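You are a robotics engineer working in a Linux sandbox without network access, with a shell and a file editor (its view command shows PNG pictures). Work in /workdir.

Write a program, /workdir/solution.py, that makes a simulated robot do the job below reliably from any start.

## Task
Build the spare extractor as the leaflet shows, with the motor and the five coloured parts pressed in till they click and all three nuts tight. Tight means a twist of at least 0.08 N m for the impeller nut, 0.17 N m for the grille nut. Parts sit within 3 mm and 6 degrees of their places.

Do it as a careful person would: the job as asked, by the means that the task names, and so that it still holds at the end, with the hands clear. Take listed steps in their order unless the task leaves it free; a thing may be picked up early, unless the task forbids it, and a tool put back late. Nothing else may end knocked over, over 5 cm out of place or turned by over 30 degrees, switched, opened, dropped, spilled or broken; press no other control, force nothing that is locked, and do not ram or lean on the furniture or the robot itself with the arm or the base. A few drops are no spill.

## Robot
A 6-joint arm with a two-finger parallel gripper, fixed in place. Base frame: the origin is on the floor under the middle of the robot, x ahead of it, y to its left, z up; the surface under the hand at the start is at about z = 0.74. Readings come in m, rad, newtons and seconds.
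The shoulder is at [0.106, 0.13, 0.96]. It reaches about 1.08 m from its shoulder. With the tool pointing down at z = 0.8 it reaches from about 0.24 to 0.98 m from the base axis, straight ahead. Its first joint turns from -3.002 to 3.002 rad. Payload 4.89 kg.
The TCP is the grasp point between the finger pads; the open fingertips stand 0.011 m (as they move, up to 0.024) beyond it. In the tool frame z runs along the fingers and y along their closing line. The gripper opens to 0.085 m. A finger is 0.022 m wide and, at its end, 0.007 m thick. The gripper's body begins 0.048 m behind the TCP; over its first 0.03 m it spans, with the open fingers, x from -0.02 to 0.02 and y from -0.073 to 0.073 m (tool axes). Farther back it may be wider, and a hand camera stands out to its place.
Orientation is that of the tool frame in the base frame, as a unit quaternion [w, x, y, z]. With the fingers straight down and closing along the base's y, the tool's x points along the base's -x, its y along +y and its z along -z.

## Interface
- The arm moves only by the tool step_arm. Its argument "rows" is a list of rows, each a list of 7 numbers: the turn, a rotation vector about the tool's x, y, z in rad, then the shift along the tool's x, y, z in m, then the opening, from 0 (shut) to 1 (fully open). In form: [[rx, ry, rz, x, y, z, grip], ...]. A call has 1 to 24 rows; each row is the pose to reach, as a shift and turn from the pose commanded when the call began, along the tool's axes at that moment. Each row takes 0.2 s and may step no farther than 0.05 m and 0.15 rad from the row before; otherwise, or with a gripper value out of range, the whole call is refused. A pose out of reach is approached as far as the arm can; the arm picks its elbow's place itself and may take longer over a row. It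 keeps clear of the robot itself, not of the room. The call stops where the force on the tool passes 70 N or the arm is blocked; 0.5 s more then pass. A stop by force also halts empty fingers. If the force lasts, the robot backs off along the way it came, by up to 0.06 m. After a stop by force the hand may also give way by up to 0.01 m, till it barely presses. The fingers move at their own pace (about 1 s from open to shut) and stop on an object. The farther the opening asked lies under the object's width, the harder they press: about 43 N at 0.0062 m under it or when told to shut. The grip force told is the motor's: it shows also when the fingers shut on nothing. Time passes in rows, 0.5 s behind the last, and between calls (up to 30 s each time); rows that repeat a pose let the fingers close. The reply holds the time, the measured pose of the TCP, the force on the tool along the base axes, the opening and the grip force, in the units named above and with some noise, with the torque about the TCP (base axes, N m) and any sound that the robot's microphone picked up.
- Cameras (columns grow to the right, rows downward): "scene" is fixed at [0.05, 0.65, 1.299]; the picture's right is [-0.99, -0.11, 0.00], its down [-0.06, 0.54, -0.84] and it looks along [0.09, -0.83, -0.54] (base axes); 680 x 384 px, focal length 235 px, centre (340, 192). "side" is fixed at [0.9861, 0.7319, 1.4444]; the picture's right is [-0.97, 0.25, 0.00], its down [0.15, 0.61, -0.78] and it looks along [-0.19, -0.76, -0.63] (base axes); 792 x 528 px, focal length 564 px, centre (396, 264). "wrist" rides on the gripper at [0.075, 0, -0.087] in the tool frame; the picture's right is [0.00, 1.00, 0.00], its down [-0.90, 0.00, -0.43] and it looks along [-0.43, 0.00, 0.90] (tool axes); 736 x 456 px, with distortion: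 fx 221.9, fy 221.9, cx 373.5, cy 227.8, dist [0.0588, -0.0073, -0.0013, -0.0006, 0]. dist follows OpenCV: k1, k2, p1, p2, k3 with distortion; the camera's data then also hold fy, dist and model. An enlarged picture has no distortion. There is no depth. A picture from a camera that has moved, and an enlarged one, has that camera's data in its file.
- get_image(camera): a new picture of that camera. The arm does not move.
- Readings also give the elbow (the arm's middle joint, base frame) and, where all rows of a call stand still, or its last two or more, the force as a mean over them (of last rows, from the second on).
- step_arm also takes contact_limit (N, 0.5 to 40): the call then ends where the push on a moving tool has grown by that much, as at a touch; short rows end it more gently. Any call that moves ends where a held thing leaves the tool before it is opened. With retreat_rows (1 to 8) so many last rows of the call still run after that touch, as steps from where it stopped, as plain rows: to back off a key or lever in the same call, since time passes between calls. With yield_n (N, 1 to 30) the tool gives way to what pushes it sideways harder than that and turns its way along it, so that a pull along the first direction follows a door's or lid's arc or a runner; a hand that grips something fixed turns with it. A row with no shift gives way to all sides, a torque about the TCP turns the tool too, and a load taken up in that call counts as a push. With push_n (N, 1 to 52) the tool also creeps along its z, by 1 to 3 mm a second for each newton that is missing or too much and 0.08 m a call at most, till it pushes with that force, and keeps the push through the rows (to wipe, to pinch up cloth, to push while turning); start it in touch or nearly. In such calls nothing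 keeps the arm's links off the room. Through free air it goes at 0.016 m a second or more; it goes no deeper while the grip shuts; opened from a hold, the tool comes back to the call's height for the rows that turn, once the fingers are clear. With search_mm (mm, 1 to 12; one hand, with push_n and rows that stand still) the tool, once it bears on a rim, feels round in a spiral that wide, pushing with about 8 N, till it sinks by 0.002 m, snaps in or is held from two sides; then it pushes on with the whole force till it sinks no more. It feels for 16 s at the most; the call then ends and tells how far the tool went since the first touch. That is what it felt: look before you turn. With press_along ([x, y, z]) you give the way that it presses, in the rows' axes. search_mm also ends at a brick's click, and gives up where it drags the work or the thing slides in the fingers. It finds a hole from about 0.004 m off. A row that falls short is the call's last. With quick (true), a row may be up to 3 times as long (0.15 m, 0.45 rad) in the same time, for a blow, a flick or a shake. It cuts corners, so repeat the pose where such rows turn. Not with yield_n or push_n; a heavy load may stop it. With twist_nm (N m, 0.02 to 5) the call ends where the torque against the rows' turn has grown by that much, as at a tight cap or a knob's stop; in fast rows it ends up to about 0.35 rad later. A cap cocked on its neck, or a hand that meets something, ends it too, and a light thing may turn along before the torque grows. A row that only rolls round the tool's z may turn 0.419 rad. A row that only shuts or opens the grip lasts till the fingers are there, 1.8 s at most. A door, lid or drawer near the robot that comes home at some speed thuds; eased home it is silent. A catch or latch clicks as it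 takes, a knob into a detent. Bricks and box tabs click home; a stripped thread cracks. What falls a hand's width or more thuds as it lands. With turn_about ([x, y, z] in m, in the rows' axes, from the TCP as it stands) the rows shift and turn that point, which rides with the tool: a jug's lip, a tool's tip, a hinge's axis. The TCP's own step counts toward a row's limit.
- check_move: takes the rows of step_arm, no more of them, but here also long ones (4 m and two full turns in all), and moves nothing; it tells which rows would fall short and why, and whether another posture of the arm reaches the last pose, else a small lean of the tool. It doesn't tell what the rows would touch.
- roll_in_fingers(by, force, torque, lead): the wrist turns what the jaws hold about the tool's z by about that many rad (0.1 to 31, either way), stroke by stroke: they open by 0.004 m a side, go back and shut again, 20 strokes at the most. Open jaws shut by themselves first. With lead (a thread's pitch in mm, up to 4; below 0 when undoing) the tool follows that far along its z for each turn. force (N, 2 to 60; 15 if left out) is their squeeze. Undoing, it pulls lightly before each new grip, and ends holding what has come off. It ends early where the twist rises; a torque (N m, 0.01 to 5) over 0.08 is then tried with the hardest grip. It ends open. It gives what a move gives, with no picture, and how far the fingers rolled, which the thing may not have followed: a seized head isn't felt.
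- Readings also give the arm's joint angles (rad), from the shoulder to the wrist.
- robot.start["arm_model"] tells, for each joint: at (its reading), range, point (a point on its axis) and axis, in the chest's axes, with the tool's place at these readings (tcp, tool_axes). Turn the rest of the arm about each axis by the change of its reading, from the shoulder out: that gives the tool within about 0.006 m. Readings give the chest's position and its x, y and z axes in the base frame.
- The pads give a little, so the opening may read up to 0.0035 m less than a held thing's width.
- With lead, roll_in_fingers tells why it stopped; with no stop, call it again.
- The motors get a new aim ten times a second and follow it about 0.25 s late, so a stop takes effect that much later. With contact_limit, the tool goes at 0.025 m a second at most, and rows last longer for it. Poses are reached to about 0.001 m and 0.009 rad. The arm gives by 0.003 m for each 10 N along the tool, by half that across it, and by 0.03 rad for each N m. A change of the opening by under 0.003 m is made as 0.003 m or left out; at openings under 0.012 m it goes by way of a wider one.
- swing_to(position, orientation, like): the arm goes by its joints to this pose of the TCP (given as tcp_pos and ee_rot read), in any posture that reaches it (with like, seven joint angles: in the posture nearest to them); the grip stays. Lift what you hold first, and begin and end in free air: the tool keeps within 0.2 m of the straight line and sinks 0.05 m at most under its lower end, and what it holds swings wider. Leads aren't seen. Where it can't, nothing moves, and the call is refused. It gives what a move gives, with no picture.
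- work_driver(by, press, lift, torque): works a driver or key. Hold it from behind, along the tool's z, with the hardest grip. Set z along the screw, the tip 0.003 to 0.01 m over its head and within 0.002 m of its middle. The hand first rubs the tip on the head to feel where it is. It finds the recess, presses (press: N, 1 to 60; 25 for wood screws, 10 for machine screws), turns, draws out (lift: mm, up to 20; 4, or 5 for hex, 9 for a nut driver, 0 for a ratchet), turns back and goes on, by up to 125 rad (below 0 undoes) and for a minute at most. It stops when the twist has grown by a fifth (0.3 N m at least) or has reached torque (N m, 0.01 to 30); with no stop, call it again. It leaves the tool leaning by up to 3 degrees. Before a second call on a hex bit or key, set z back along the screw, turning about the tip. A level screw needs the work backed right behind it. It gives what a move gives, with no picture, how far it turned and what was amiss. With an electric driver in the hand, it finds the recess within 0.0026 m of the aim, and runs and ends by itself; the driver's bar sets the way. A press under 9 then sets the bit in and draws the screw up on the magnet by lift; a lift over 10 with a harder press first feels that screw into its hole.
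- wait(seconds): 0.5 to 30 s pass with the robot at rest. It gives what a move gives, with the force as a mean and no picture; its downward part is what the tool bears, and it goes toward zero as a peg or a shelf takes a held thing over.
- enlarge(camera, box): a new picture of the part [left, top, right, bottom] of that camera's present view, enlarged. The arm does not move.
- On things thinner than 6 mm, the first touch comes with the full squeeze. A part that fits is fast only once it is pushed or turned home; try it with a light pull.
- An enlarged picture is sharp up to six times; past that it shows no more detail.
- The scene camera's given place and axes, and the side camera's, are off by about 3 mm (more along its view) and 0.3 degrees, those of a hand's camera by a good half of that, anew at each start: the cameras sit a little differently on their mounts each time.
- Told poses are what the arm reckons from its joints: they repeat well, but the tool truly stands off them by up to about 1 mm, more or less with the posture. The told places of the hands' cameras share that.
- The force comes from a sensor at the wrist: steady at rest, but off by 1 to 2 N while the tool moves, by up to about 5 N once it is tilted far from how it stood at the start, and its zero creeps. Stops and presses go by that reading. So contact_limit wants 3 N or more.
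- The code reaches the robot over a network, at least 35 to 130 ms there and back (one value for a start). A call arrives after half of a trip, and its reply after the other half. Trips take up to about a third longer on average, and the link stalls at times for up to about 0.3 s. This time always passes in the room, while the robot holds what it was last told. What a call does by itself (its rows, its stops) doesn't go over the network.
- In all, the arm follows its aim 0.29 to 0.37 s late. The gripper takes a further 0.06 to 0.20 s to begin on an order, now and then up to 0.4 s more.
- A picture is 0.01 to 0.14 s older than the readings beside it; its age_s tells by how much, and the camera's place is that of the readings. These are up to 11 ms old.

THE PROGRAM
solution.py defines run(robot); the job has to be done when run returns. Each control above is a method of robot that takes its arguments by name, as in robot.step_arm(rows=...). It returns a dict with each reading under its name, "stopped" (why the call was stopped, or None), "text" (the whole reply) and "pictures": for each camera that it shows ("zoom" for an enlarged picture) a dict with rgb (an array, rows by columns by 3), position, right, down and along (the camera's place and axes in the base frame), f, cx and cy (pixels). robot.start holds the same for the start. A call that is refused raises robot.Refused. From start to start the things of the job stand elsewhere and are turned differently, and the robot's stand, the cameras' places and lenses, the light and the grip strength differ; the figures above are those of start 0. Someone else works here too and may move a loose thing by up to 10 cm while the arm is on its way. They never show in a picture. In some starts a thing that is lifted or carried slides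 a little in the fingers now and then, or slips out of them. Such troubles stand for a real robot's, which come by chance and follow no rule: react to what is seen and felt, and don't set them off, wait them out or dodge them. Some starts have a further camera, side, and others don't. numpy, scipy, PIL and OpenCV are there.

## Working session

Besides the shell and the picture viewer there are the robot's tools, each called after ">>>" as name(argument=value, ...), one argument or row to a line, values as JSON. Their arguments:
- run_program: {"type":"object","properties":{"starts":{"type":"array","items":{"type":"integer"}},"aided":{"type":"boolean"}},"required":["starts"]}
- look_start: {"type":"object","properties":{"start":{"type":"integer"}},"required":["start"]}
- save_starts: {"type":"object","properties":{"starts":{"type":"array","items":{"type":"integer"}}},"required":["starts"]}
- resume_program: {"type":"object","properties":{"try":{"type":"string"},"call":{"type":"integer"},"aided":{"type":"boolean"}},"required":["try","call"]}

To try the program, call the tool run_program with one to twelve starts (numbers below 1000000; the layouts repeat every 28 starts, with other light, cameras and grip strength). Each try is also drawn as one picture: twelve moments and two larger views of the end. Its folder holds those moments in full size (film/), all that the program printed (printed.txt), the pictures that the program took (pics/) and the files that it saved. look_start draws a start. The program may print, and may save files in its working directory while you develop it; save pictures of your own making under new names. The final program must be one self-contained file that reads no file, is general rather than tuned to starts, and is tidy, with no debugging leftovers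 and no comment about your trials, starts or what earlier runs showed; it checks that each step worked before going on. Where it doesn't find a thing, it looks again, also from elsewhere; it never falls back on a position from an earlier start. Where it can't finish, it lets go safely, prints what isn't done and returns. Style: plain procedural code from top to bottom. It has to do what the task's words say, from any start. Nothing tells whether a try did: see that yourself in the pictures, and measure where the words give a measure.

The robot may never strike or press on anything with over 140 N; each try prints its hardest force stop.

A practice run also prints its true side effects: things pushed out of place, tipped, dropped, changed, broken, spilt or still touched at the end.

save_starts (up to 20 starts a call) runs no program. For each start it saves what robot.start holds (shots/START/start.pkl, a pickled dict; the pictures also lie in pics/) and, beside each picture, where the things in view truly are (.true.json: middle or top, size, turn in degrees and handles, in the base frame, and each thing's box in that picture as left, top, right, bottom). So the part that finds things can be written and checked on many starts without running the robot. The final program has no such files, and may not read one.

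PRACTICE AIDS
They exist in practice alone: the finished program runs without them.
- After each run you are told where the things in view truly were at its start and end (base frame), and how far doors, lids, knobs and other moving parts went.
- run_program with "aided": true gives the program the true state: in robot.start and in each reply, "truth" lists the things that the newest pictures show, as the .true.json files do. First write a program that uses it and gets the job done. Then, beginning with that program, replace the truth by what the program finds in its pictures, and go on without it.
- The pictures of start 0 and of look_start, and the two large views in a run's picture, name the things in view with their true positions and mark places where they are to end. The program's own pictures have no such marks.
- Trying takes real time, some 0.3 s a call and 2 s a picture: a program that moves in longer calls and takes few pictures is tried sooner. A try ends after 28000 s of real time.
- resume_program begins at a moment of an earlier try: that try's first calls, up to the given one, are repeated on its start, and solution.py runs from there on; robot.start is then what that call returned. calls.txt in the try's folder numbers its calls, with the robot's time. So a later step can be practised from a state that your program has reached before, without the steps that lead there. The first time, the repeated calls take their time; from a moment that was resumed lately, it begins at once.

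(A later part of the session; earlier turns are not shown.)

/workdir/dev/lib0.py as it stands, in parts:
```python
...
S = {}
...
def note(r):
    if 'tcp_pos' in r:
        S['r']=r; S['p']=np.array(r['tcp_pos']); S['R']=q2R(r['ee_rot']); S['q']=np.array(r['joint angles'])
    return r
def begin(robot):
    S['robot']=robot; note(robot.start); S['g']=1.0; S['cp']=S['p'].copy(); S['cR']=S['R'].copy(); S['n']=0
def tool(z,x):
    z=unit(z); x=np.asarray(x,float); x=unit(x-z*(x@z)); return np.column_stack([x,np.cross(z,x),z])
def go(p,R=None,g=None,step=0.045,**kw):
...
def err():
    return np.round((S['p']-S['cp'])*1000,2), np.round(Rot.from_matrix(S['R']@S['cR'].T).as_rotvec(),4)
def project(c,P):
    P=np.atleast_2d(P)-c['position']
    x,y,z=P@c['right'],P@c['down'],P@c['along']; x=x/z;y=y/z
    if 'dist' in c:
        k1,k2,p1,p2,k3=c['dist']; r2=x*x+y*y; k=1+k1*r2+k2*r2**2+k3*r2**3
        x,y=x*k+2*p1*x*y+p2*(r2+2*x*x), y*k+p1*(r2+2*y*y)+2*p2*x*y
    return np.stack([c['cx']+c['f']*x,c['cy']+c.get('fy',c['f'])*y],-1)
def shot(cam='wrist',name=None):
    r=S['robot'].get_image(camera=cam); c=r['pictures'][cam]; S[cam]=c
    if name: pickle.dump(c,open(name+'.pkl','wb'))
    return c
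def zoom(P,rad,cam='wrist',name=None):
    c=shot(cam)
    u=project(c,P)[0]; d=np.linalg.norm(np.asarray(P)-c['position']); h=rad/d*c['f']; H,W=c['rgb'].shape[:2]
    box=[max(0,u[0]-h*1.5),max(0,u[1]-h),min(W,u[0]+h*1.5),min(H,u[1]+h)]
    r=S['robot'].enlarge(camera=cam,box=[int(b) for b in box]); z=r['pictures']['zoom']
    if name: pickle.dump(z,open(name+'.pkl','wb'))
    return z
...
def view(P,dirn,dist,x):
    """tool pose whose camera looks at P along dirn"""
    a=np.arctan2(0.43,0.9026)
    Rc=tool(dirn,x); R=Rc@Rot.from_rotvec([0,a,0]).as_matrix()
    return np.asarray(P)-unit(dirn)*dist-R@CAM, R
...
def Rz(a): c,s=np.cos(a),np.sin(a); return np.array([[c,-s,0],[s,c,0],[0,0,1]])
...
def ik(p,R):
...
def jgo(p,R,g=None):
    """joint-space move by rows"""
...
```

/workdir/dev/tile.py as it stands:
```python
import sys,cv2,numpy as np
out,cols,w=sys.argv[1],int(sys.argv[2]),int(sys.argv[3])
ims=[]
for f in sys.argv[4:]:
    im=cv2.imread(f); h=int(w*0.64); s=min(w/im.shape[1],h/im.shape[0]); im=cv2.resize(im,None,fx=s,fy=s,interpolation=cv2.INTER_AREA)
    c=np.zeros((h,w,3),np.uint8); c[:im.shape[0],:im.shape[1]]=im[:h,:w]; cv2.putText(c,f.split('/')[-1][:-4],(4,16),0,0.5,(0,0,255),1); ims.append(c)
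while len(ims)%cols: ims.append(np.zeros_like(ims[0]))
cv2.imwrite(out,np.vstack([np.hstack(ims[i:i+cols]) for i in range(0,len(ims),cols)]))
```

>>> run_program(
  starts=[10],
)

```text
start 10: the program ran to its end; ended at 28 s after 26 calls; force stops 0; side effects: none; picture: runs/007_start10/film.png
truly, at the start (base frame, m): inlet ring middle [0.703, -0.231, 0.754], turned -35.0 degrees; fan impeller middle [0.611, 0.025, 0.752], turned -106.0 degrees; fan grille middle [0.591, 0.601, 0.766], turned -87.0 degrees; timer module middle [0.636, -0.086, 0.751], turned -57.0 degrees; humidity sensor middle [0.348, -0.059, 0.749], turned 144.0 degrees; terminal block middle [0.342, 0.062, 0.748], turned -57.0 degrees; motor capacitor middle [0.57, 0.428, 0.75], turned 16.0 degrees; pilot lamp middle [0.422, 0.598, 0.747], turned -70.0 degrees; fan motor middle [0.494, 0.033, 0.76], turned -151.0 degrees; impeller nut middle [0.405, 0.486, 0.746], turned 42.0 degrees; grille nut middle [0.682, 0.235, 0.747], turned 171.0 degrees; grille nut middle [0.419, 0.027, 0.747], turned -38.0 degrees
truly, at the end (base frame, m): inlet ring middle [0.703, -0.231, 0.754], turned -35.0 degrees; fan impeller middle [0.611, 0.025, 0.752], turned -106.0 degrees; fan grille middle [0.591, 0.601, 0.766], turned -87.0 degrees; timer module middle [0.636, -0.086, 0.751], turned -57.0 degrees; humidity sensor middle [0.348, -0.059, 0.749], turned 144.0 degrees; terminal block middle [0.342, 0.062, 0.748], turned -57.0 degrees; motor capacitor middle [0.57, 0.428, 0.75], turned 16.0 degrees; pilot lamp middle [0.422, 0.598, 0.747], turned -70.0 degrees; fan motor middle [0.494, 0.033, 0.76], turned -151.0 degrees; impeller nut middle [0.405, 0.486, 0.746],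 turned 42.0 degrees; grille nut middle [0.682, 0.235, 0.747], turned 171.0 degrees; grille nut middle [0.419, 0.027, 0.747], turned -38.0 degrees; extractor fan leaflet middle [0.855, 0.293, 0.873], turned -100.0 degrees
time_s: 8.6
tcp_pos: [0.5002, 0.3498, 0.9998]
ee_rot: [-0.269, 0.962, 0.052, -0.015]
ft_force: [0.3, -1.3, 0.9]
mean force: [0.21, -1.34, 0.8]
ft_torque: [0.13, 0.04, 0.01]
gripper_width: 0.0853
finger_force: 0.0
joint angles: [0.192, 0.098, 0.0, 1.953, 2.1, 1.026, -3.044]
elbow: [0.0992, 0.015, 1.383]
chest position: [-0.0, -0.0001, 0.9599]
chest axes: [[1.0, 0.0, 0.0], [0.0, 1.0, 0.0], [0.0, 0.0, 1.0]]
time_s: 19.5
tcp_pos: [0.4999, 0.3498, 1.0001]
ee_rot: [-0.201, 0.643, 0.716, 0.181]
ft_force: [0.6, -0.9, 0.8]
mean force: [0.66, -0.97, 0.92]
ft_torque: [0.12, 0.07, 0.03]
gripper_width: 0.0853
finger_force: 0.0
joint angles: [0.192, 0.096, 0.0, 1.957, 2.103, 1.025, 1.669]
elbow: [0.098, 0.0151, 1.3827]
chest position: [-0.0, -0.0001, 0.9599]
chest axes: [[1.0, 0.0, 0.0], [0.0, 1.0, 0.0], [0.0, 0.0, 1.0]]
time_s: 23.8
tcp_pos: [0.4999, 0.3498, 1.0001]
ee_rot: [-0.201, 0.643, 0.716, 0.181]
ft_force: [0.8, -0.9, 0.7]
mean force: [0.66, -0.9, 0.89]
ft_torque: [0.12, 0.1, 0.05]
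gripper_width: 0.0384
finger_force: 0.0
joint angles: [0.192, 0.096, 0.0, 1.957, 2.103, 1.025, 1.669]
elbow: [0.098, 0.0151, 1.3827]
chest position: [-0.0, -0.0001, 0.9599]
chest axes: [[1.0, 0.0, 0.0], [0.0, 1.0, 0.0], [0.0, 0.0, 1.0]]
time_s: 28.2
tcp_pos: [0.4999, 0.3498, 1.0001]
ee_rot: [-0.201, 0.643, 0.716, 0.181]
ft_force: [0.5, -0.8, 0.9]
mean force: [0.66, -0.87, 0.92]
ft_torque: [0.09, 0.06, 0.03]
gripper_width: 0.0
finger_force: 26.3
joint angles: [0.192, 0.096, 0.0, 1.957, 2.103, 1.025, 1.669]
elbow: [0.098, 0.0151, 1.3827]
chest position: [-0.0, -0.0001, 0.9599]
chest axes: [[1.0, 0.0, 0.0], [0.0, 1.0, 0.0], [0.0, 0.0, 1.0]]
```

```bash
cd /workdir; cat > dev/t.py <<'E'
import sys; sys.path.insert(0,'dev')
from lib0 import *
out=pickle.load(open('runs/007_start10/g.pkl','rb')); ims=[]
for k,(c,p,R,w) in enumerate(out):
    s=3; a=np.arange(-75*s,105*s)/s/1000 if k==0 else np.arange(-80*s,80*s)/s/1000; b=np.arange(-200*s,40*s)/s/1000
    A,B=np.meshgrid(a,b); L=np.stack([A,0*A,B],-1) if k==0 else np.stack([0*A,A,B],-1)
    u=project(c,L.reshape(-1,3)@R.T+p).reshape(*A.shape,2).astype(np.float32)
    im=cv2.remap(c['rgb'][:,:,::-1].copy(),u[...,0]-.5,u[...,1]-.5,cv2.INTER_CUBIC); im=(255*(im/255)**.6).astype(np.uint8)
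    for v in range(-200,120,20):
        x=int((v/1000-a[0])*1000*s); y=int((v/1000-b[0])*1000*s)
        for yy in range(0,720,60): cv2.drawMarker(im,(x,yy),(0,0,255),cv2.MARKER_CROSS,7)
        cv2.putText(im,str(v),(x-10,712),0,.35,(0,0,255)); cv2.putText(im,str(v),(0,y),0,.35,(0,0,255))
    ims.append(im)
cv2.imwrite('dev/a.png',np.hstack(ims))
E
python3 dev/t.py
```

```text
(no output)
```

View /workdir/dev/a.png

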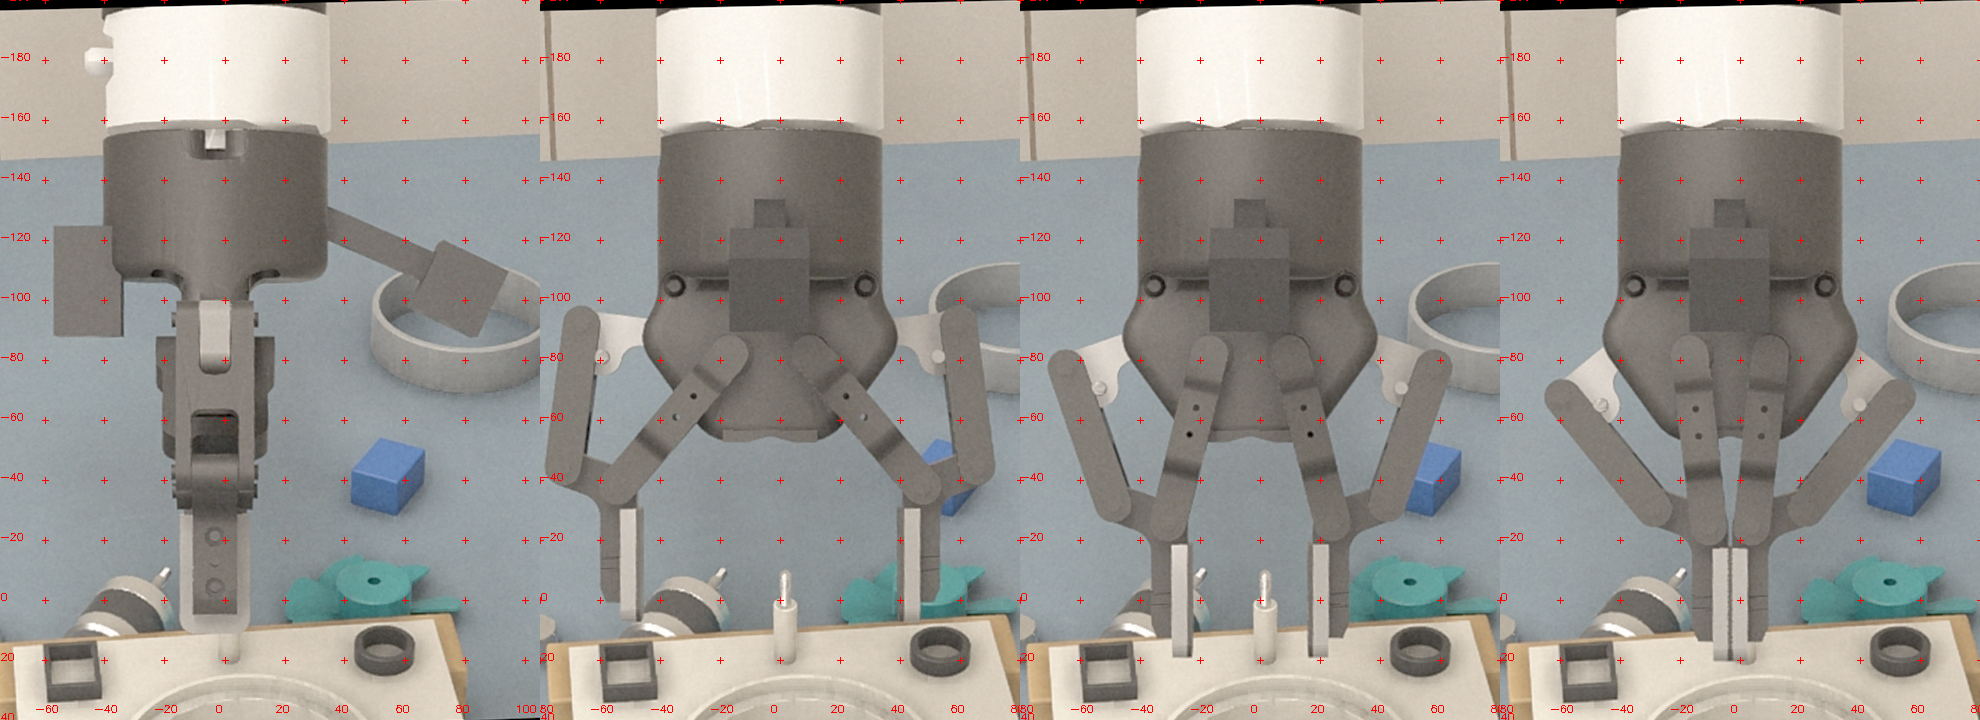

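```bash
cd /workdir
cat >> dev/lib0.py <<'E'
def tip(w): return 0.024-(0.057-np.sqrt(0.057**2-(w/2-0.006)**2))
def brief(tag,r=None):
    r=r or S['r']
    ex=[l for l in r['text'].split('\n') if l.split(':')[0] not in('time_s','tcp_pos','ee_rot','ft_force','ft_torque','gripper_width','finger_force','joint angles','elbow','chest position','chest axes',"joints allow a turn about the tool's z of")]
    print(tag,'t',r['time_s'],'p',r['tcp_pos'],'F',r['ft_force'],'T',r['ft_torque'],'w',r['gripper_width'],r['finger_force'],'e',*err(),ex)
def grip(g):
    S['g']=g; return note(S['robot'].step_arm(rows=[[0,0,0,0,0,0,g]]))
def truth(n):
    shot('side'); r=S['robot'].get_image(camera='side')
    return [t for t in r['truth'] if t['name']==n]
UP=np.array([0,0,1.])
E
cat dev/lib0.py > solution.py; cat >> solution.py <<'E'

HO=np.array([0.5297,0.2001,0.7985]); HR=Rz(-np.pi/2)
def stand(t,w,thick,al=np.radians(48),sgn=1,L=0.027,ca=0.019,open_=0.02):
    y=np.radians(t['yaw']); a=sgn*np.array([np.sin(y),-np.cos(y),0]); c=np.array(t['centre']); c[2]=0.74
    foot=c-a*L/2
    z=-(np.cos(al)*UP+np.sin(al)*a); R=tool(z,UP)
    C1=foot+a*ca+UP*max(0.002,thick/2-0.009); T=C1+0.011*R[:,0]; p=T-tip(w)*z
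    jgo(p+UP*0.12,R,g=(w+open_)/0.085); brief('pre')
    go(p+UP*0.02); go(p,contact_limit=8); brief('at')
    grip(max(0,(w-0.007)/0.085)); brief('shut')
    go(p+UP*0.06); brief('lift')
    Q=Rot.from_rotvec(np.cross(a,UP)*np.pi/2).as_matrix()
    ax=foot+UP*thick/2
    p2=c+Q@(p-ax); R2=Q@R
    go(p2+UP*0.06,R2); brief('turned'); zoom(p2+UP*0.06+R2[:,2]*0.015,0.03)
    go(p2+UP*0.006); go(p2-UP*0.003,contact_limit=4); brief('down'); print('dz',(S['p']-p2)*1000)
    grip((w+0.02)/0.085); brief('open')
    go(S['cp']-R2[:,2]*0.05+UP*0.03)
    print(truth(t['name']))
def run(robot):
    begin(robot)
    TT={t['name']:t for t in robot.start['truth']}
    stand(TT['timer module'],0.036,0.022)
    t=truth('timer module')[0]; y=np.radians(t['yaw']); c=np.array(t['centre'])
    x=np.array([np.cos(y),np.sin(y),0]); x*=-np.sign(x[0]); R=tool(-UP,x); w=0.022
    p=np.array([c[0],c[1],0.74+0.012+tip(w)])
    jgo(p+UP*0.08,R,g=0.5); go(p); grip((w-0.007)/0.085); brief('regrasp'); print(truth('timer module'))
    go(p+UP*0.12)
    s=HO+HR@[-0.066,-0.070,0]+UP*(0.012+tip(w)); R=tool(-UP,HR[:,0])
    jgo(s+UP*0.06,R); go(s+UP*0.013); brief('over'); go(S['cp']+(S['cp']-S['p']),); brief('over'); zoom(s-UP*0.02,0.03)
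    go(s-UP*0.003,contact_limit=6); brief('touch'); print('dz',(S['p']-s)*1000)
    for i in range(8):
        go(S['cp']-UP*0.0015); brief('push'); print('dz',(S['p']-s)*1000)
        if S['r']['ft_force'][2]>45: break
    zoom(s-UP*0.02,0.03)
    grip(0.5); go(s+UP*0.08); brief('off'); print(truth('timer module'))
E
```

```text
(no output)
```

>>> run_program(
  starts=[10],
  aided=true,
)

```text
start 10: the program ran to its end; ended at 44 s after 42 calls; force stops 0; side effects: none; picture: runs/008_start10/film.png
truly, at the start (base frame, m): inlet ring middle [0.703, -0.231, 0.754], turned -35.0 degrees; fan impeller middle [0.611, 0.025, 0.752], turned -106.0 degrees; fan grille middle [0.591, 0.601, 0.766], turned -87.0 degrees; timer module middle [0.636, -0.086, 0.751], turned -57.0 degrees; humidity sensor middle [0.348, -0.059, 0.749], turned 144.0 degrees; terminal block middle [0.342, 0.062, 0.748], turned -57.0 degrees; motor capacitor middle [0.57, 0.428, 0.75], turned 16.0 degrees; pilot lamp middle [0.422, 0.598, 0.747], turned -70.0 degrees; fan motor middle [0.494, 0.033, 0.76], turned -151.0 degrees; impeller nut middle [0.405, 0.486, 0.746], turned 42.0 degrees; grille nut middle [0.682, 0.235, 0.747], turned 171.0 degrees; grille nut middle [0.419, 0.027, 0.747], turned -38.0 degrees
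truly, at the end (base frame, m): inlet ring middle [0.703, -0.231, 0.754], turned -35.0 degrees; fan impeller middle [0.611, 0.025, 0.752], turned -106.0 degrees; fan grille middle [0.591, 0.601, 0.766], turned -87.0 degrees; timer module middle [0.46, 0.266, 0.817], turned 90.0 degrees; humidity sensor middle [0.348, -0.059, 0.749], turned 144.0 degrees; terminal block middle [0.342, 0.062, 0.748], turned -57.0 degrees; motor capacitor middle [0.57, 0.428, 0.75], turned 16.0 degrees; pilot lamp middle [0.422, 0.598, 0.747], turned -70.0 degrees; fan motor middle [0.494, 0.033, 0.76], turned -151.0 degrees; impeller nut middle [0.405, 0.486, 0.746], turned 42.0 degrees; grille nut middle [0.682, 0.235, 0.747], turned 171.0 degrees; grille nut middle [0.419, 0.027, 0.747], turned -38.0 degrees; extractor fan leaflet middle [0.855, 0.293, 0.873], turned -100.0 degrees
'timer module', 'centre': [0.635, -0.087, 0.754], 'size': [0.036, 0.022, 0.027], 'yaw': -57.0, 'tilt': 0, 'foot_top_z': [0.74, 0.767]}]
over t 31.7 p [0.4601, 0.2662, 0.8488] F [0.5, 0.4, -0.1] T [-0.04, 0.07, 0.01] w 0.022 22.1 e [0.4  0.1  1.52] [ 0.0014  0.0042 -0.0014] []
over t 32.5 p [0.4599, 0.2657, 0.8474] F [0.4, 0.0, 0.0] T [0.0, 0.07, 0.0] w 0.022 22.4 e [ 0.6  -0.3   1.64] [ 0.0014  0.0042 -0.0014] []
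stopped stopped in row 1: the force on the tool changed by as much as was asked; the commanded pose now lies on the row's line, as far along as the tool got
touch t 33.9 p [0.4599, 0.2665, 0.8419] F [-0.1, 0.5, 0.0] T [-0.03, 0.14, 0.0] w 0.022 22.0 e [0. 0. 0.] [0. 0. 0.] ["stopped in row 1: the force on the tool changed by as much as was asked; the commanded pose now lies on the row's line, as far along as the tool got"]
dz [0.2        0.4        7.61972173]
push t 34.7 p [0.4599, 0.2665, 0.8419] F [-0.3, -0.1, 3.1] T [-0.02, 0.13, -0.01] w 0.022 22.1 e [0.  0.  1.5] [0. 0. 0.] []
dz [0.2        0.4        7.61972173]
push t 35.6 p [0.4599, 0.2665, 0.8419] F [-0.9, -0.4, 5.8] T [-0.01, 0.15, 0.0] w 0.022 21.9 e [0. 0. 3.] [0. 0. 0.] []
dz [0.2        0.4        7.61972173]
push t 36.5 p [0.46, 0.2665, 0.8418] F [-2.0, -0.5, 10.7] T [-0.04, 0.18, 0.0] w 0.022 22.0 e [0.1 0.  4.4] [0. 0. 0.] []
dz [0.3        0.4        7.51972173]
push t 37.3 p [0.46, 0.2665, 0.8416] F [-2.8, -0.8, 12.9] T [-0.05, 0.16, 0.0] w 0.022 21.8 e [0.1 0.  5.7] [0. 0. 0.] []
dz [0.3        0.4        7.31972173]
push t 38.2 p [0.4599, 0.2663, 0.8412] F [-3.4, -1.0, 16.0] T [-0.07, 0.21, 0.0] w 0.022 22.3 e [ 0.  -0.2  6.8] [0. 0. 0.] []
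dz [0.2        0.2        6.91972173]
push t 39.0 p [0.46, 0.2664, 0.84] F [-4.6, -1.3, 18.7] T [-0.06, 0.18, -0.01] w 0.022 21.9 e [ 0.1 -0.1  7.1] [0.     0.     0.0014] []
dz [0.3        0.3        5.71972173]
push t 39.9 p [0.46, 0.2664, 0.8399] F [-5.0, -1.7, 21.5] T [-0.02, 0.2, -0.01] w 0.022 22.2 e [ 0.1 -0.1  8.5] [0.     0.     0.0014] []
dz [0.3        0.3        5.61972173]
push t 40.7 p [0.4601, 0.2665, 0.8395] F [-5.8, -1.9, 24.7] T [-0.05, 0.21, -0.01] w 0.022 22.3 e [0.2 0.  9.6] [0.     0.     0.0014] []
dz [0.4        0.4        5.21972173]
off t 43.6 p [0.4594, 0.2654, 0.9145] F [0.5, 0.0, 0.0] T [0.0, 0.06, -0.01] w 0.0431 0.0 e [-0.3  -0.7   0.22] [ 0.0014 -0.0042  0.0014] []
[{'name': 'timer module', 'centre': [0.46, 0.266, 0.817], 'size': [0.036, 0.022, 0.027], 'yaw': 90.0, 'tilt': 0, 'foot_top_z': [0.803, 0.831]}]
```

```bash
cd /workdir; head -16 runs/008_start10/printed.txt | cut -c1-230; python3 dev/tile.py dev/a.png 3 600 runs/008_start10/pics/*zoom.png
```

```text
pre t 4.7 p [0.6225, -0.0944, 0.8852] F [-0.1, -1.3, 0.9] T [0.14, 0.11, 0.18] w 0.0564 0.1 e [-0.9  -0.22 -0.18] [-0.0014 -0.0031  0.0025] []
at t 7.4 p [0.6235, -0.0945, 0.7657] F [0.1, -1.1, 0.8] T [0.13, 0.11, 0.17] w 0.0564 0.1 e [ 0.1  -0.32  0.32] [-0.0031 -0.0036  0.0018] []
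shut t 9.5 p [0.6234, -0.0945, 0.7659] F [-0.1, -1.6, 1.4] T [0.13, 0.13, 0.2] w 0.036 21.7 e [ 0.   -0.32  0.52] [-0.0022  0.006   0.0032] ['mean force: [-0.03, -1.41, 1.21]']
lift t 10.5 p [0.6231, -0.0943, 0.8253] F [0.4, -1.5, -0.1] T [0.2, 0.08, 0.21] w 0.036 22.0 e [-0.3  -0.12 -0.08] [-0.0014  0.0034  0.0035] []
turned t 13.6 p [0.6478, -0.078, 0.8291] F [0.6, 0.4, -0.6] T [-0.12, 0.07, -0.09] w 0.036 22.2 e [-0.26  0.17  0.57] [-0.0048  0.0014  0.001 ] []
stopped stopped in row 1: the force on the tool changed by as much as was asked; the commanded pose now lies on the row's line, as far along as the tool got
down t 15.9 p [0.6478, -0.0782, 0.7696] F [0.4, -0.2, 0.8] T [-0.02, 0.01, -0.09] w 0.036 22.2 e [0. 0. 0.] [0. 0. 0.] ["stopped in row 1: the force on the tool changed by as much as was asked; the commanded pose now lies on the r
dz [-0.25918644 -0.03132724  1.07430841]
open t 17.2 p [0.6478, -0.0782, 0.7696] F [0.5, -0.1, 0.2] T [-0.03, 0.01, -0.11] w 0.0561 0.0 e [0. 0. 0.] [0. 0. 0.] ['mean force: [0.52, -0.11, 0.25]']
[{'name': 'timer module', 'centre': [0.635, -0.087, 0.753], 'size': [0.036, 0.022, 0.027], 'yaw': -57.0, 'tilt': 0, 'foot_top_z': [0.74, 0.767]}]
regrasp t 25.0 p [0.635, -0.0867, 0.7757] F [0.2, -0.1, 0.3] T [0.02, 0.05, 0.0] w 0.022 21.4 e [ 0.    0.3  -0.08] [ 0.0054  0.0016 -0.0023] ['mean force: [0.21, -0.16, 0.43]']
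[{'name': 'timer module', 'centre': [0.635, -0.087, 0.754], 'size': [0.036, 0.022, 0.027], 'yaw': -57.0, 'tilt': 0, 'foot_top_z': [0.74, 0.767]}]
over t 31.7 p [0.4601, 0.2662, 0.8488] F [0.5, 0.4, -0.1] T [-0.04, 0.07, 0.01] w 0.022 22.1 e [0.4  0.1  1.52] [ 0.0014  0.0042 -0.0014] []
over t 32.5 p [0.4599, 0.2657, 0.8474] F [0.4, 0.0, 0.0] T [0.0, 0.07, 0.0] w 0.022 22.4 e [ 0.6  -0.3   1.64] [ 0.0014  0.0042 -0.0014] []
stopped stopped in row 1: the force on the tool changed by as much as was asked; the commanded pose now lies on the row's line, as far along as the tool got
touch t 33.9 p [0.4599, 0.2665, 0.8419] F [-0.1, 0.5, 0.0] T [-0.03, 0.14, 0.0] w 0.022 22.0 e [0. 0. 0.] [0. 0. 0.] ["stopped in row 1: the force on the tool changed by as much as was asked; the commanded pose now lies on the row
```

View /workdir/dev/a.png

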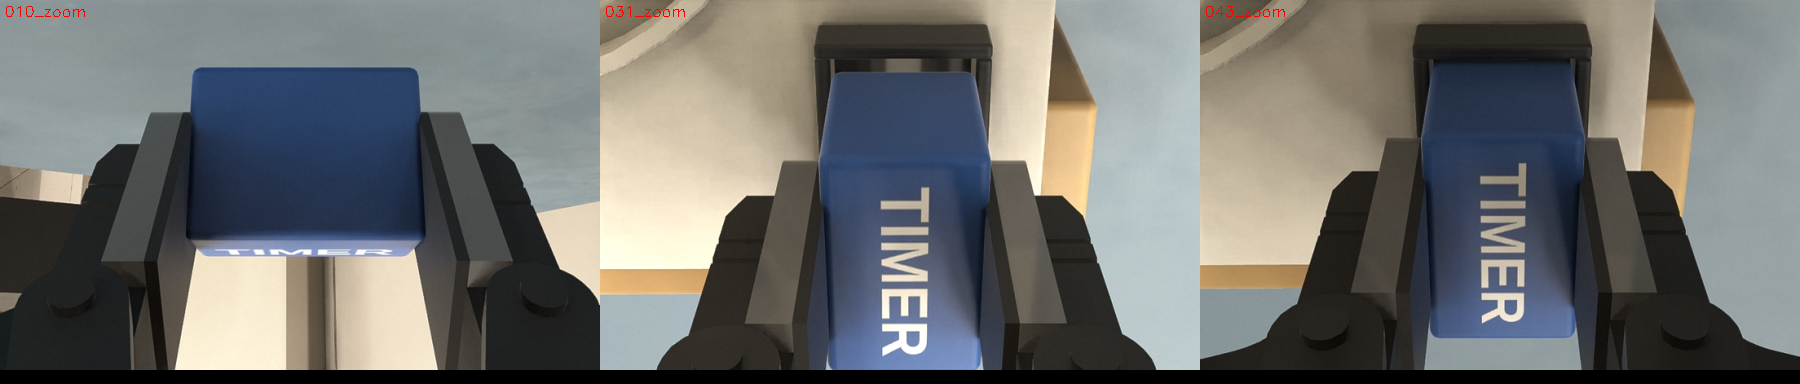

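```bash
cd /workdir; sed -n 24,32p runs/008_start10/calls.txt; cat dev/lib0.py > solution.py; cat >> solution.py <<'E'

HO=np.array([0.5297,0.2001,0.7985]); HR=Rz(-np.pi/2)
def run(robot):
    begin(robot); w=0.022; S['g']=(w-0.007)/0.085
    s=HO+HR@[-0.066,-0.070,0]+UP*(0.012+tip(w))
    brief('start')
    for f in (10,15,20,25,30,35,40,45,50):
        r=note(robot.step_arm(rows=[[0,0,0,0,0,0,S['g']]]*6,push_n=f)); brief(f'push{f}'); print('dz',(S['p']-s)*1000)
    zoom(s-UP*0.02,0.03)
    print(truth('timer module'))
    S['cp']=S['p'].copy()
    for i in range(8):
        go(S['cp']+UP*0.003); brief('pull')
    print(truth('timer module'))
E
```

```text
24 31.7 s step_arm
25 32.5 s step_arm
26 32.6 s get_image
27 32.6 s enlarge
28 33.9 s step_arm
29 34.7 s step_arm
30 35.6 s step_arm
31 36.5 s step_arm
32 37.3 s step_arm
```

>>> resume_program(
  try="008_start10",
  call=28,
  aided=true,
)

```text
start 10: the program ran to its end; ended at 58 s after 23 calls; force stops 0; side effects: fn timer is still touched; picture: runs/009_start10/film.png
truly, at the start (base frame, m): inlet ring middle [0.703, -0.231, 0.754], turned -35.0 degrees; fan impeller middle [0.611, 0.025, 0.752], turned -106.0 degrees; fan grille middle [0.591, 0.601, 0.766], turned -87.0 degrees; timer module middle [0.636, -0.086, 0.751], turned -57.0 degrees; humidity sensor middle [0.348, -0.059, 0.749], turned 144.0 degrees; terminal block middle [0.342, 0.062, 0.748], turned -57.0 degrees; motor capacitor middle [0.57, 0.428, 0.75], turned 16.0 degrees; pilot lamp middle [0.422, 0.598, 0.747], turned -70.0 degrees; fan motor middle [0.494, 0.033, 0.76], turned -151.0 degrees; impeller nut middle [0.405, 0.486, 0.746], turned 42.0 degrees; grille nut middle [0.682, 0.235, 0.747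], turned 171.0 degrees; grille nut middle [0.419, 0.027, 0.747], turned -38.0 degrees
truly, at the end (base frame, m): inlet ring middle [0.703, -0.231, 0.754], turned -35.0 degrees; fan impeller middle [0.611, 0.025, 0.752], turned -106.0 degrees; fan grille middle [0.591, 0.601, 0.766], turned -87.0 degrees; timer module middle [0.46, 0.266, 0.813], turned 90.0 degrees; humidity sensor middle [0.348, -0.059, 0.749], turned 144.0 degrees; terminal block middle [0.342, 0.062, 0.748], turned -57.0 degrees; motor capacitor middle [0.57, 0.428, 0.75], turned 16.0 degrees; pilot lamp middle [0.422, 0.598, 0.747], turned -70.0 degrees; fan motor middle [0.494, 0.033, 0.76], turned -151.0 degrees; impeller nut middle [0.405, 0.486, 0.746], turned 42.0 degrees; grille nut middle [0.682, 0.235, 0.747], turned 171.0 degrees; grille nut middle [0.419, 0.027, 0.747], turned -38.0 degrees; extractor fan leaflet middle [0.855, 0.293, 0.873], turned -100.0 degrees
6, 0.8375] F [-6.6, -1.6, 29.9] T [-0.12, 0.31, 0.01] w 0.022 22.5 e [ 0.1  0.3 -4. ] [ 0.0028 -0.      0.0014] ['mean force: [-6.26, -1.59, 28.28]']
dz [0.4        0.5        3.21972173]
push35 t 45.0 p [0.4601, 0.2666, 0.832] F [-7.6, -1.7, 32.0] T [-0.17, 0.24, 0.0] w 0.022 21.8 e [ 0.1  0.3 -9.5] [ 0.0014 -0.0042  0.0014] ['mean force: [-6.76, -1.25, 29.64]', 'heard: snap']
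dz [ 0.4         0.5        -2.28027827]
push40 t 46.9 p [0.4601, 0.2666, 0.8319] F [-8.7, 0.9, 39.3] T [-0.21, 0.29, -0.01] w 0.022 22.2 e [ 0.1  0.3 -9.6] [ 0.0014 -0.0042  0.0014] ['mean force: [-8.57, 0.27, 38.5]']
dz [ 0.4         0.5        -2.38027827]
push45 t 48.7 p [0.4601, 0.2666, 0.8319] F [-10.1, -3.0, 44.9] T [-0.16, 0.36, 0.0] w 0.022 21.6 e [ 0.1  0.3 -9.6] [ 0.0014 -0.0042  0.0014] ['mean force: [-10.21, -2.8, 44.4]']
dz [ 0.4         0.5        -2.38027827]
push50 t 50.6 p [0.4601, 0.2666, 0.8319] F [-11.4, -3.4, 50.0] T [-0.2, 0.37, 0.01] w 0.022 21.8 e [ 0.1  0.3 -9.6] [ 0.0014 -0.0042  0.0014] ['mean force: [-11.33, -3.25, 49.41]']
dz [ 0.4         0.5        -2.38027827]
[{'name': 'timer module', 'centre': [0.46, 0.266, 0.813], 'size': [0.036, 0.022, 0.027], 'yaw': 90.0, 'tilt': 0, 'foot_top_z': [0.799, 0.826]}]
pull t 51.7 p [0.4601, 0.2666, 0.8319] F [-9.8, -2.6, 42.4] T [-0.18, 0.33, -0.01] w 0.022 22.1 e [ 0.  0. -3.] [ 0.0014 -0.0042  0.0014] []
pull t 52.5 p [0.4601, 0.2666, 0.8319] F [-7.5, 1.1, 34.2] T [-0.19, 0.26, -0.01] w 0.022 21.8 e [ 0.  0. -6.] [ 0.0014 -0.0042  0.0014] []
pull t 53.4 p [0.4601, 0.2666, 0.8319] F [-5.7, 1.7, 26.8] T [-0.15, 0.25, -0.01] w 0.022 21.8 e [ 0.  0. -9.] [ 0.0014 -0.0042  0.0014] []
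pull t 54.3 p [0.4601, 0.2666, 0.8319] F [-4.1, 2.1, 18.6] T [-0.12, 0.15, 0.0] w 0.022 21.5 e [  0.   0. -12.] [ 0.0014 -0.0042  0.0014] []
pull t 55.1 p [0.4601, 0.2666, 0.8319] F [-2.1, 2.8, 11.1] T [-0.11, 0.12, -0.02] w 0.022 22.5 e [  0.   0. -15.] [ 0.0014 -0.0042  0.0014] []
pull t 56.0 p [0.4601, 0.2666, 0.8319] F [-0.4, 3.6, 3.2] T [-0.11, 0.03, 0.0] w 0.022 22.6 e [  0.   0. -18.] [ 0.0014 -0.0042  0.0014] []
pull t 56.8 p [0.4601, 0.2666, 0.8319] F [1.7, 4.0, -4.6] T [-0.05, -0.01, 0.0] w 0.022 22.2 e [  0.   0. -21.] [ 0.0014 -0.0042  0.0014] []
pull t 57.7 p [0.46, 0.2665, 0.832] F [3.3, 4.5, -12.4] T [-0.02, -0.09, 0.03] w 0.022 21.5 e [ -0.1  -0.1 -23.9] [ 0.0028 -0.0028  0.0014] []
[{'name': 'timer module', 'centre': [0.46, 0.266, 0.813], 'size': [0.036, 0.022, 0.027], 'yaw': 90.0, 'tilt': 1, 'foot_top_z': [0.799, 0.826]}]
```

```bash
cd /workdir; head -12 runs/009_start10/printed.txt | cut -c1-200
```

```text
start t 33.9 p [0.46, 0.2663, 0.8415] F [-0.1, 0.5, 0.0] T [-0.03, 0.14, 0.0] w 0.022 21.6 e [0. 0. 0.] [0. 0. 0.] ["stopped in row 1: the force on the tool changed by as much as was asked; the comman
push10 t 35.7 p [0.46, 0.2663, 0.841] F [-2.5, -0.8, 10.0] T [-0.03, 0.17, 0.01] w 0.022 21.7 e [ 0.   0.  -0.5] [0. 0. 0.] ['mean force: [-2.19, -0.61, 9.33]']
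dz [0.3        0.2        6.71972173]
push15 t 37.6 p [0.4601, 0.2663, 0.841] F [-3.8, -1.1, 15.7] T [-0.04, 0.22, 0.0] w 0.022 22.2 e [ 0.1  0.  -0.5] [0. 0. 0.] ['mean force: [-3.33, -0.96, 14.44]']
dz [0.4        0.2        6.71972173]
push20 t 39.4 p [0.4599, 0.2664, 0.8402] F [-4.6, -1.3, 20.8] T [-0.1, 0.29, -0.01] w 0.022 21.4 e [-0.1  0.1 -1.3] [0.     0.     0.0014] ['mean force: [-4.36, -1.04, 18.68]']
dz [0.2        0.3        5.91972173]
push25 t 41.3 p [0.46, 0.2665, 0.8395] F [-6.0, -1.6, 26.0] T [-0.11, 0.29, 0.01] w 0.022 21.7 e [ 0.   0.2 -2. ] [0.     0.     0.0014] ['mean force: [-5.6, -1.36, 24.2]']
dz [0.3        0.4        5.21972173]
push30 t 43.1 p [0.4601, 0.2666, 0.8375] F [-6.6, -1.6, 29.9] T [-0.12, 0.31, 0.01] w 0.022 22.5 e [ 0.1  0.3 -4. ] [ 0.0028 -0.      0.0014] ['mean force: [-6.26, -1.59, 28.28]']
dz [0.4        0.5        3.21972173]
push35 t 45.0 p [0.4601, 0.2666, 0.832] F [-7.6, -1.7, 32.0] T [-0.17, 0.24, 0.0] w 0.022 21.8 e [ 0.1  0.3 -9.5] [ 0.0014 -0.0042  0.0014] ['mean force: [-6.76, -1.25, 29.64]', 'heard: snap']
```

```bash
cd /workdir
cat > dev/exp1.py <<'E'
HO=np.array([0.5297,0.2001,0.799]); HR=Rz(-np.pi/2)
def sync(): S['cp']=S['p'].copy(); S['cR']=S['R'].copy()
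def fine(p,R):
    for i in range(3):
        sync()
        if np.linalg.norm(S['p']-p)<0.0003 and Rot.from_matrix(S['R']@R.T).magnitude()<0.004: break
        go(p,R)
    sync()
def T1(n,i=0):
    r=S['robot'].get_image(camera='side')
    return [t for t in r['truth'] if t['name']==n][i]
def stand(t,w,thick,spot,al=np.radians(48),sgn=1,L=0.027,ca=0.019,open_=0.016,spin=0):
    y=np.radians(t['yaw']); a=sgn*np.array([np.sin(y),-np.cos(y),0]); c=np.array(t['centre']); c[2]=0.74
    # vertical pick, lay at the spot with top toward -y
    R=tool(-UP,a); 
    if ik(c+UP*.03,R) is None or abs(ik(c+UP*.03,R)[6])>1.6: R=tool(-UP,-a)
    off=0.02-L/2 if L>0.05 else 0
    p=c+a*off+UP*(tip(w)+max(0.002,thick/2-0.009))
    jgo(S['cp']*[1,1,0]+UP*0.93,S['cR']); jgo(p+UP*0.15,R,g=(w+open_)/0.085); go(p+UP*0.02); go(p,contact_limit=8); grip(max(0,(w-0.007)/0.085)); brief('pick'); go(p+UP*0.15)
    Q=Rz(np.arctan2(-1,0)-np.arctan2(a[1],a[0])); c2=np.array([*spot,0.74]); p=c2+Q@(p-c); R=Q@R; a=Q@a; c=c2
    jgo(p+UP*0.15,R); go(p+UP*0.005); go(p-UP*0.003,contact_limit=4); grip((w+open_)/0.085); go(p+UP*0.08)
    foot=c-a*L/2
    z=-(np.cos(al)*UP+np.sin(al)*a); R=tool(z,UP)
    C1=foot+a*ca+UP*max(0.002,thick/2-0.009); T=C1+0.011*R[:,0]; p=T-tip(w)*z
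    jgo(p+UP*0.08,R)
    go(p+UP*0.02); go(p,contact_limit=8); brief('at')
    grip(max(0,(w-0.007)/0.085)); brief('shut')
    go(p+UP*0.06)
    Q=Rot.from_rotvec(np.cross(a,UP)*np.pi/2).as_matrix()
    ax=foot+UP*thick/2
    p2=c+Q@(p-ax); R2=Q@R
    go(p2+UP*0.06,R2)
    go(p2+UP*0.006); go(p2-UP*0.003,contact_limit=4); print('dz',(S['p']-p2)*1000)
    grip((w+0.02)/0.085)
    go(S['cp']-R2[:,2]*0.05+UP*0.05)
def push(f,n=6,**kw):
    return note(S['robot'].step_arm(rows=[[0,0,0,0,0,0,S['g']]]*n,push_n=f,**kw))
def insert(n,w,seat,hold,H,off=(0,0),pw=0.0,rim=0.009):
    t=T1(n); print(t); y=np.radians(t['yaw']); c=np.array(t['centre'])
    x=np.array([np.cos(y),np.sin(y),0]) if 'a' not in n[6:8] and n not in('fan motor',) else np.array([-1.,0,0])
    x*=-np.sign(x[0]); R=tool(-UP,x)
    p=np.array([c[0],c[1],0.74+hold+tip(w)])
    jgo(p+UP*0.08,R,g=(w+0.02)/0.085); go(p); fine(p,R); grip((w-0.007)/0.085); brief('regrasp')
    go(p+UP*0.15)
    s=HO+HR@seat+UP*(hold+tip(w)); R=tool(-UP,HR[:,0] if n!='fan motor' else -HR[:,1])
    jgo(s+UP*0.09,R); s2=s+[*off,0]; go(s2+UP*(rim+0.004)); fine(s2+UP*(rim+0.004),R)
    go(s2-UP*0.003,contact_limit=6); brief('touch'); print('dz',(S['p']-s)*1000)
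    if off!=(0,0):
        push(15,search_mm=3); brief('search'); print('dz',(S['p']-s)*1000)
    else:
        push(15); brief('push'); print('dz',(S['p']-s)*1000)
    zoom(s-UP*0.02,0.03)
    sync(); go(S['cp']+UP*0.005); grip((w+0.01)/0.085); go(S['cp']+UP*0.04); print(T1(n))
    s=HO+HR@seat+UP*(H+tip(pw))
    grip(pw/0.085); go(s+UP*0.015); fine(s+UP*0.015,R); go(s-UP*0.003,contact_limit=6); brief('top'); print('dz',(S['p']-s)*1000)
    for f in(20,30,40,50):
        r=push(f); brief(f'press{f}'); print('dz',(S['p']-s)*1000)
        if 'heard' in r['text']: break
    sync(); go(S['cp']+UP*0.1); sync(); print(T1(n))
E
cat dev/lib0.py dev/exp1.py > solution.py; cat >> solution.py <<'E'
def run(robot):
    begin(robot)
    TT={t['name']:t for t in robot.start['truth']}
    spot=(0.5,-0.17)
    for n,w,th,seat,sgn,off in [('timer module',.036,.022,[-.066,-.07,0],1,(0,0)),('terminal block',.04,.016,[-.064,.072,0],1,(0.001,0)),('humidity sensor',.026,.018,[.068,-.07,0],1,(0.0015,0.0015)),
        ('motor capacitor',.02,.02,[.068,.068,0],-1,(0,0)),('pilot lamp',.014,.014,[0,-.075,0],1,(0.002,0))]:
        print('=====',n)
        stand(TT[n],w,th,spot,sgn=sgn); insert(n,th,np.array(seat),0.013,0.027,off)
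    print('===== motor')
    stand(TT['fan motor'],.04,.04,spot,L=0.08,ca=0.028)
    c=np.array(T1('fan motor')['centre']); jgo(*view(c,[1,0,-0.8],0.2,[-1,0,0]),g=1); zoom(c,0.05,name='motor')
    insert('fan motor',0.04,np.array([0,0,-0.039]),0.029,0.04,pw=0.016,rim=0.026)
E
```

```text
(no output)
```

>>> run_program(
  starts=[10],
  aided=true,
)

```text
start 10: the program crashed; ended at 386 s after 258 calls; force stops 0; side effects: none; picture: runs/010_start10/film.png
truly, at the start (base frame, m): inlet ring middle [0.703, -0.231, 0.754], turned -35.0 degrees; fan impeller middle [0.611, 0.025, 0.752], turned -106.0 degrees; fan grille middle [0.591, 0.601, 0.766], turned -87.0 degrees; timer module middle [0.636, -0.086, 0.751], turned -57.0 degrees; humidity sensor middle [0.348, -0.059, 0.749], turned 144.0 degrees; terminal block middle [0.342, 0.062, 0.748], turned -57.0 degrees; motor capacitor middle [0.57, 0.428, 0.75], turned 16.0 degrees; pilot lamp middle [0.422, 0.598, 0.747], turned -70.0 degrees; fan motor middle [0.494, 0.033, 0.76], turned -151.0 degrees; impeller nut middle [0.405, 0.486, 0.746], turned 42.0 degrees; grille nut middle [0.682, 0.235, 0.747], turned 171.0 degrees; grille nut middle [0.419, 0.027, 0.747], turned -38.0 degrees
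truly, at the end (base frame, m): 
F [0.6, -1.4, 1.7] T [0.04, 0.06, 0.06] w 0.0295 0.1 e [ 0.2  -0.13 -0.03] [-0.0035 -0.0068  0.0047] []
shut t 351.3 p [0.5002, -0.1861, 0.7662] F [0.7, -1.5, 1.8] T [0.05, 0.08, 0.07] w 0.0136 21.6 e [ 0.2  -0.13 -0.03] [-0.0035 -0.0068  0.0047] ['mean force: [0.71, -1.45, 1.79]']
stopped stopped in row 1: the force on the tool changed by as much as was asked; the commanded pose now lies on the row's line, as far along as the tool got
dz [ 0.1        -0.42785761 -0.56851983]
{'name': 'pilot lamp', 'centre': [0.5, -0.171, 0.754], 'size': [0.014, 0.014, 0.027], 'yaw': 81.0, 'tilt': 180, 'foot_top_z': [0.74, 0.767]}
regrasp t 369.9 p [0.5002, -0.1708, 0.7772] F [0.9, 0.3, 0.4] T [-0.05, 0.13, -0.01] w 0.0136 21.4 e [0.1 0.1 0.1] [0. 0. 0.] ['mean force: [0.78, 0.29, 0.43]']
stopped stopped in row 1: the force on the tool changed by as much as was asked; the commanded pose now lies on the row's line, as far along as the tool got
touch t 379.2 p [0.4556, 0.1999, 0.8434] F [0.7, 0.2, 0.3] T [-0.03, 0.1, -0.01] w 0.0136 21.0 e [0. 0. 0.] [0. 0. 0.] ["stopped in row 1: the force on the tool changed by as much as was asked; the commanded pose now lies on the row's line, as far along as the tool got"]
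dz [ 0.9       -0.2        7.4087726]
search t 382.6 p [0.4553, 0.1996, 0.8357] F [0.9, 0.3, 0.0] T [-0.06, 0.12, -0.01] w 0.0136 21.4 e [-0.3 -0.3 -7.7] [0.0057 0.0057 0.0028] ['mean force: [-2.12, 0.21, 7.83]', 'the tool went since the first touch: [-0.0009, -0.0002, -0.008]', 'stopped in row 6: it sank and bears again, or is held from two sides; the commanded pose is now the measured one']
dz [ 0.6       -0.5       -0.2912274]
Traceback (most recent call last):
  File "solution.py", line 190, in run
    stand(TT[n],w,th,spot,sgn=sgn); insert(n,th,np.array(seat),0.013,0.027,off)
                                    ~~~~~~^^^^^^^^^^^^^^^^^^^^^^^^^^^^^^^^^^^^^
  File "solution.py", line 176, in insert
    sync(); go(S['cp']+UP*0.005); grip((w+0.01)/0.085); go(S['cp']+UP*0.04); print(T1(n))
                                                                                   ~~^^^
  File "solution.py", line 134, in T1
    return [t for t in r['truth'] if t['name']==n][i]
           ~~~~~~~~~~~~~~~~~~~~~~~~~~~~~~~~~~~~~~~^^^
IndexError: list index out of range
```

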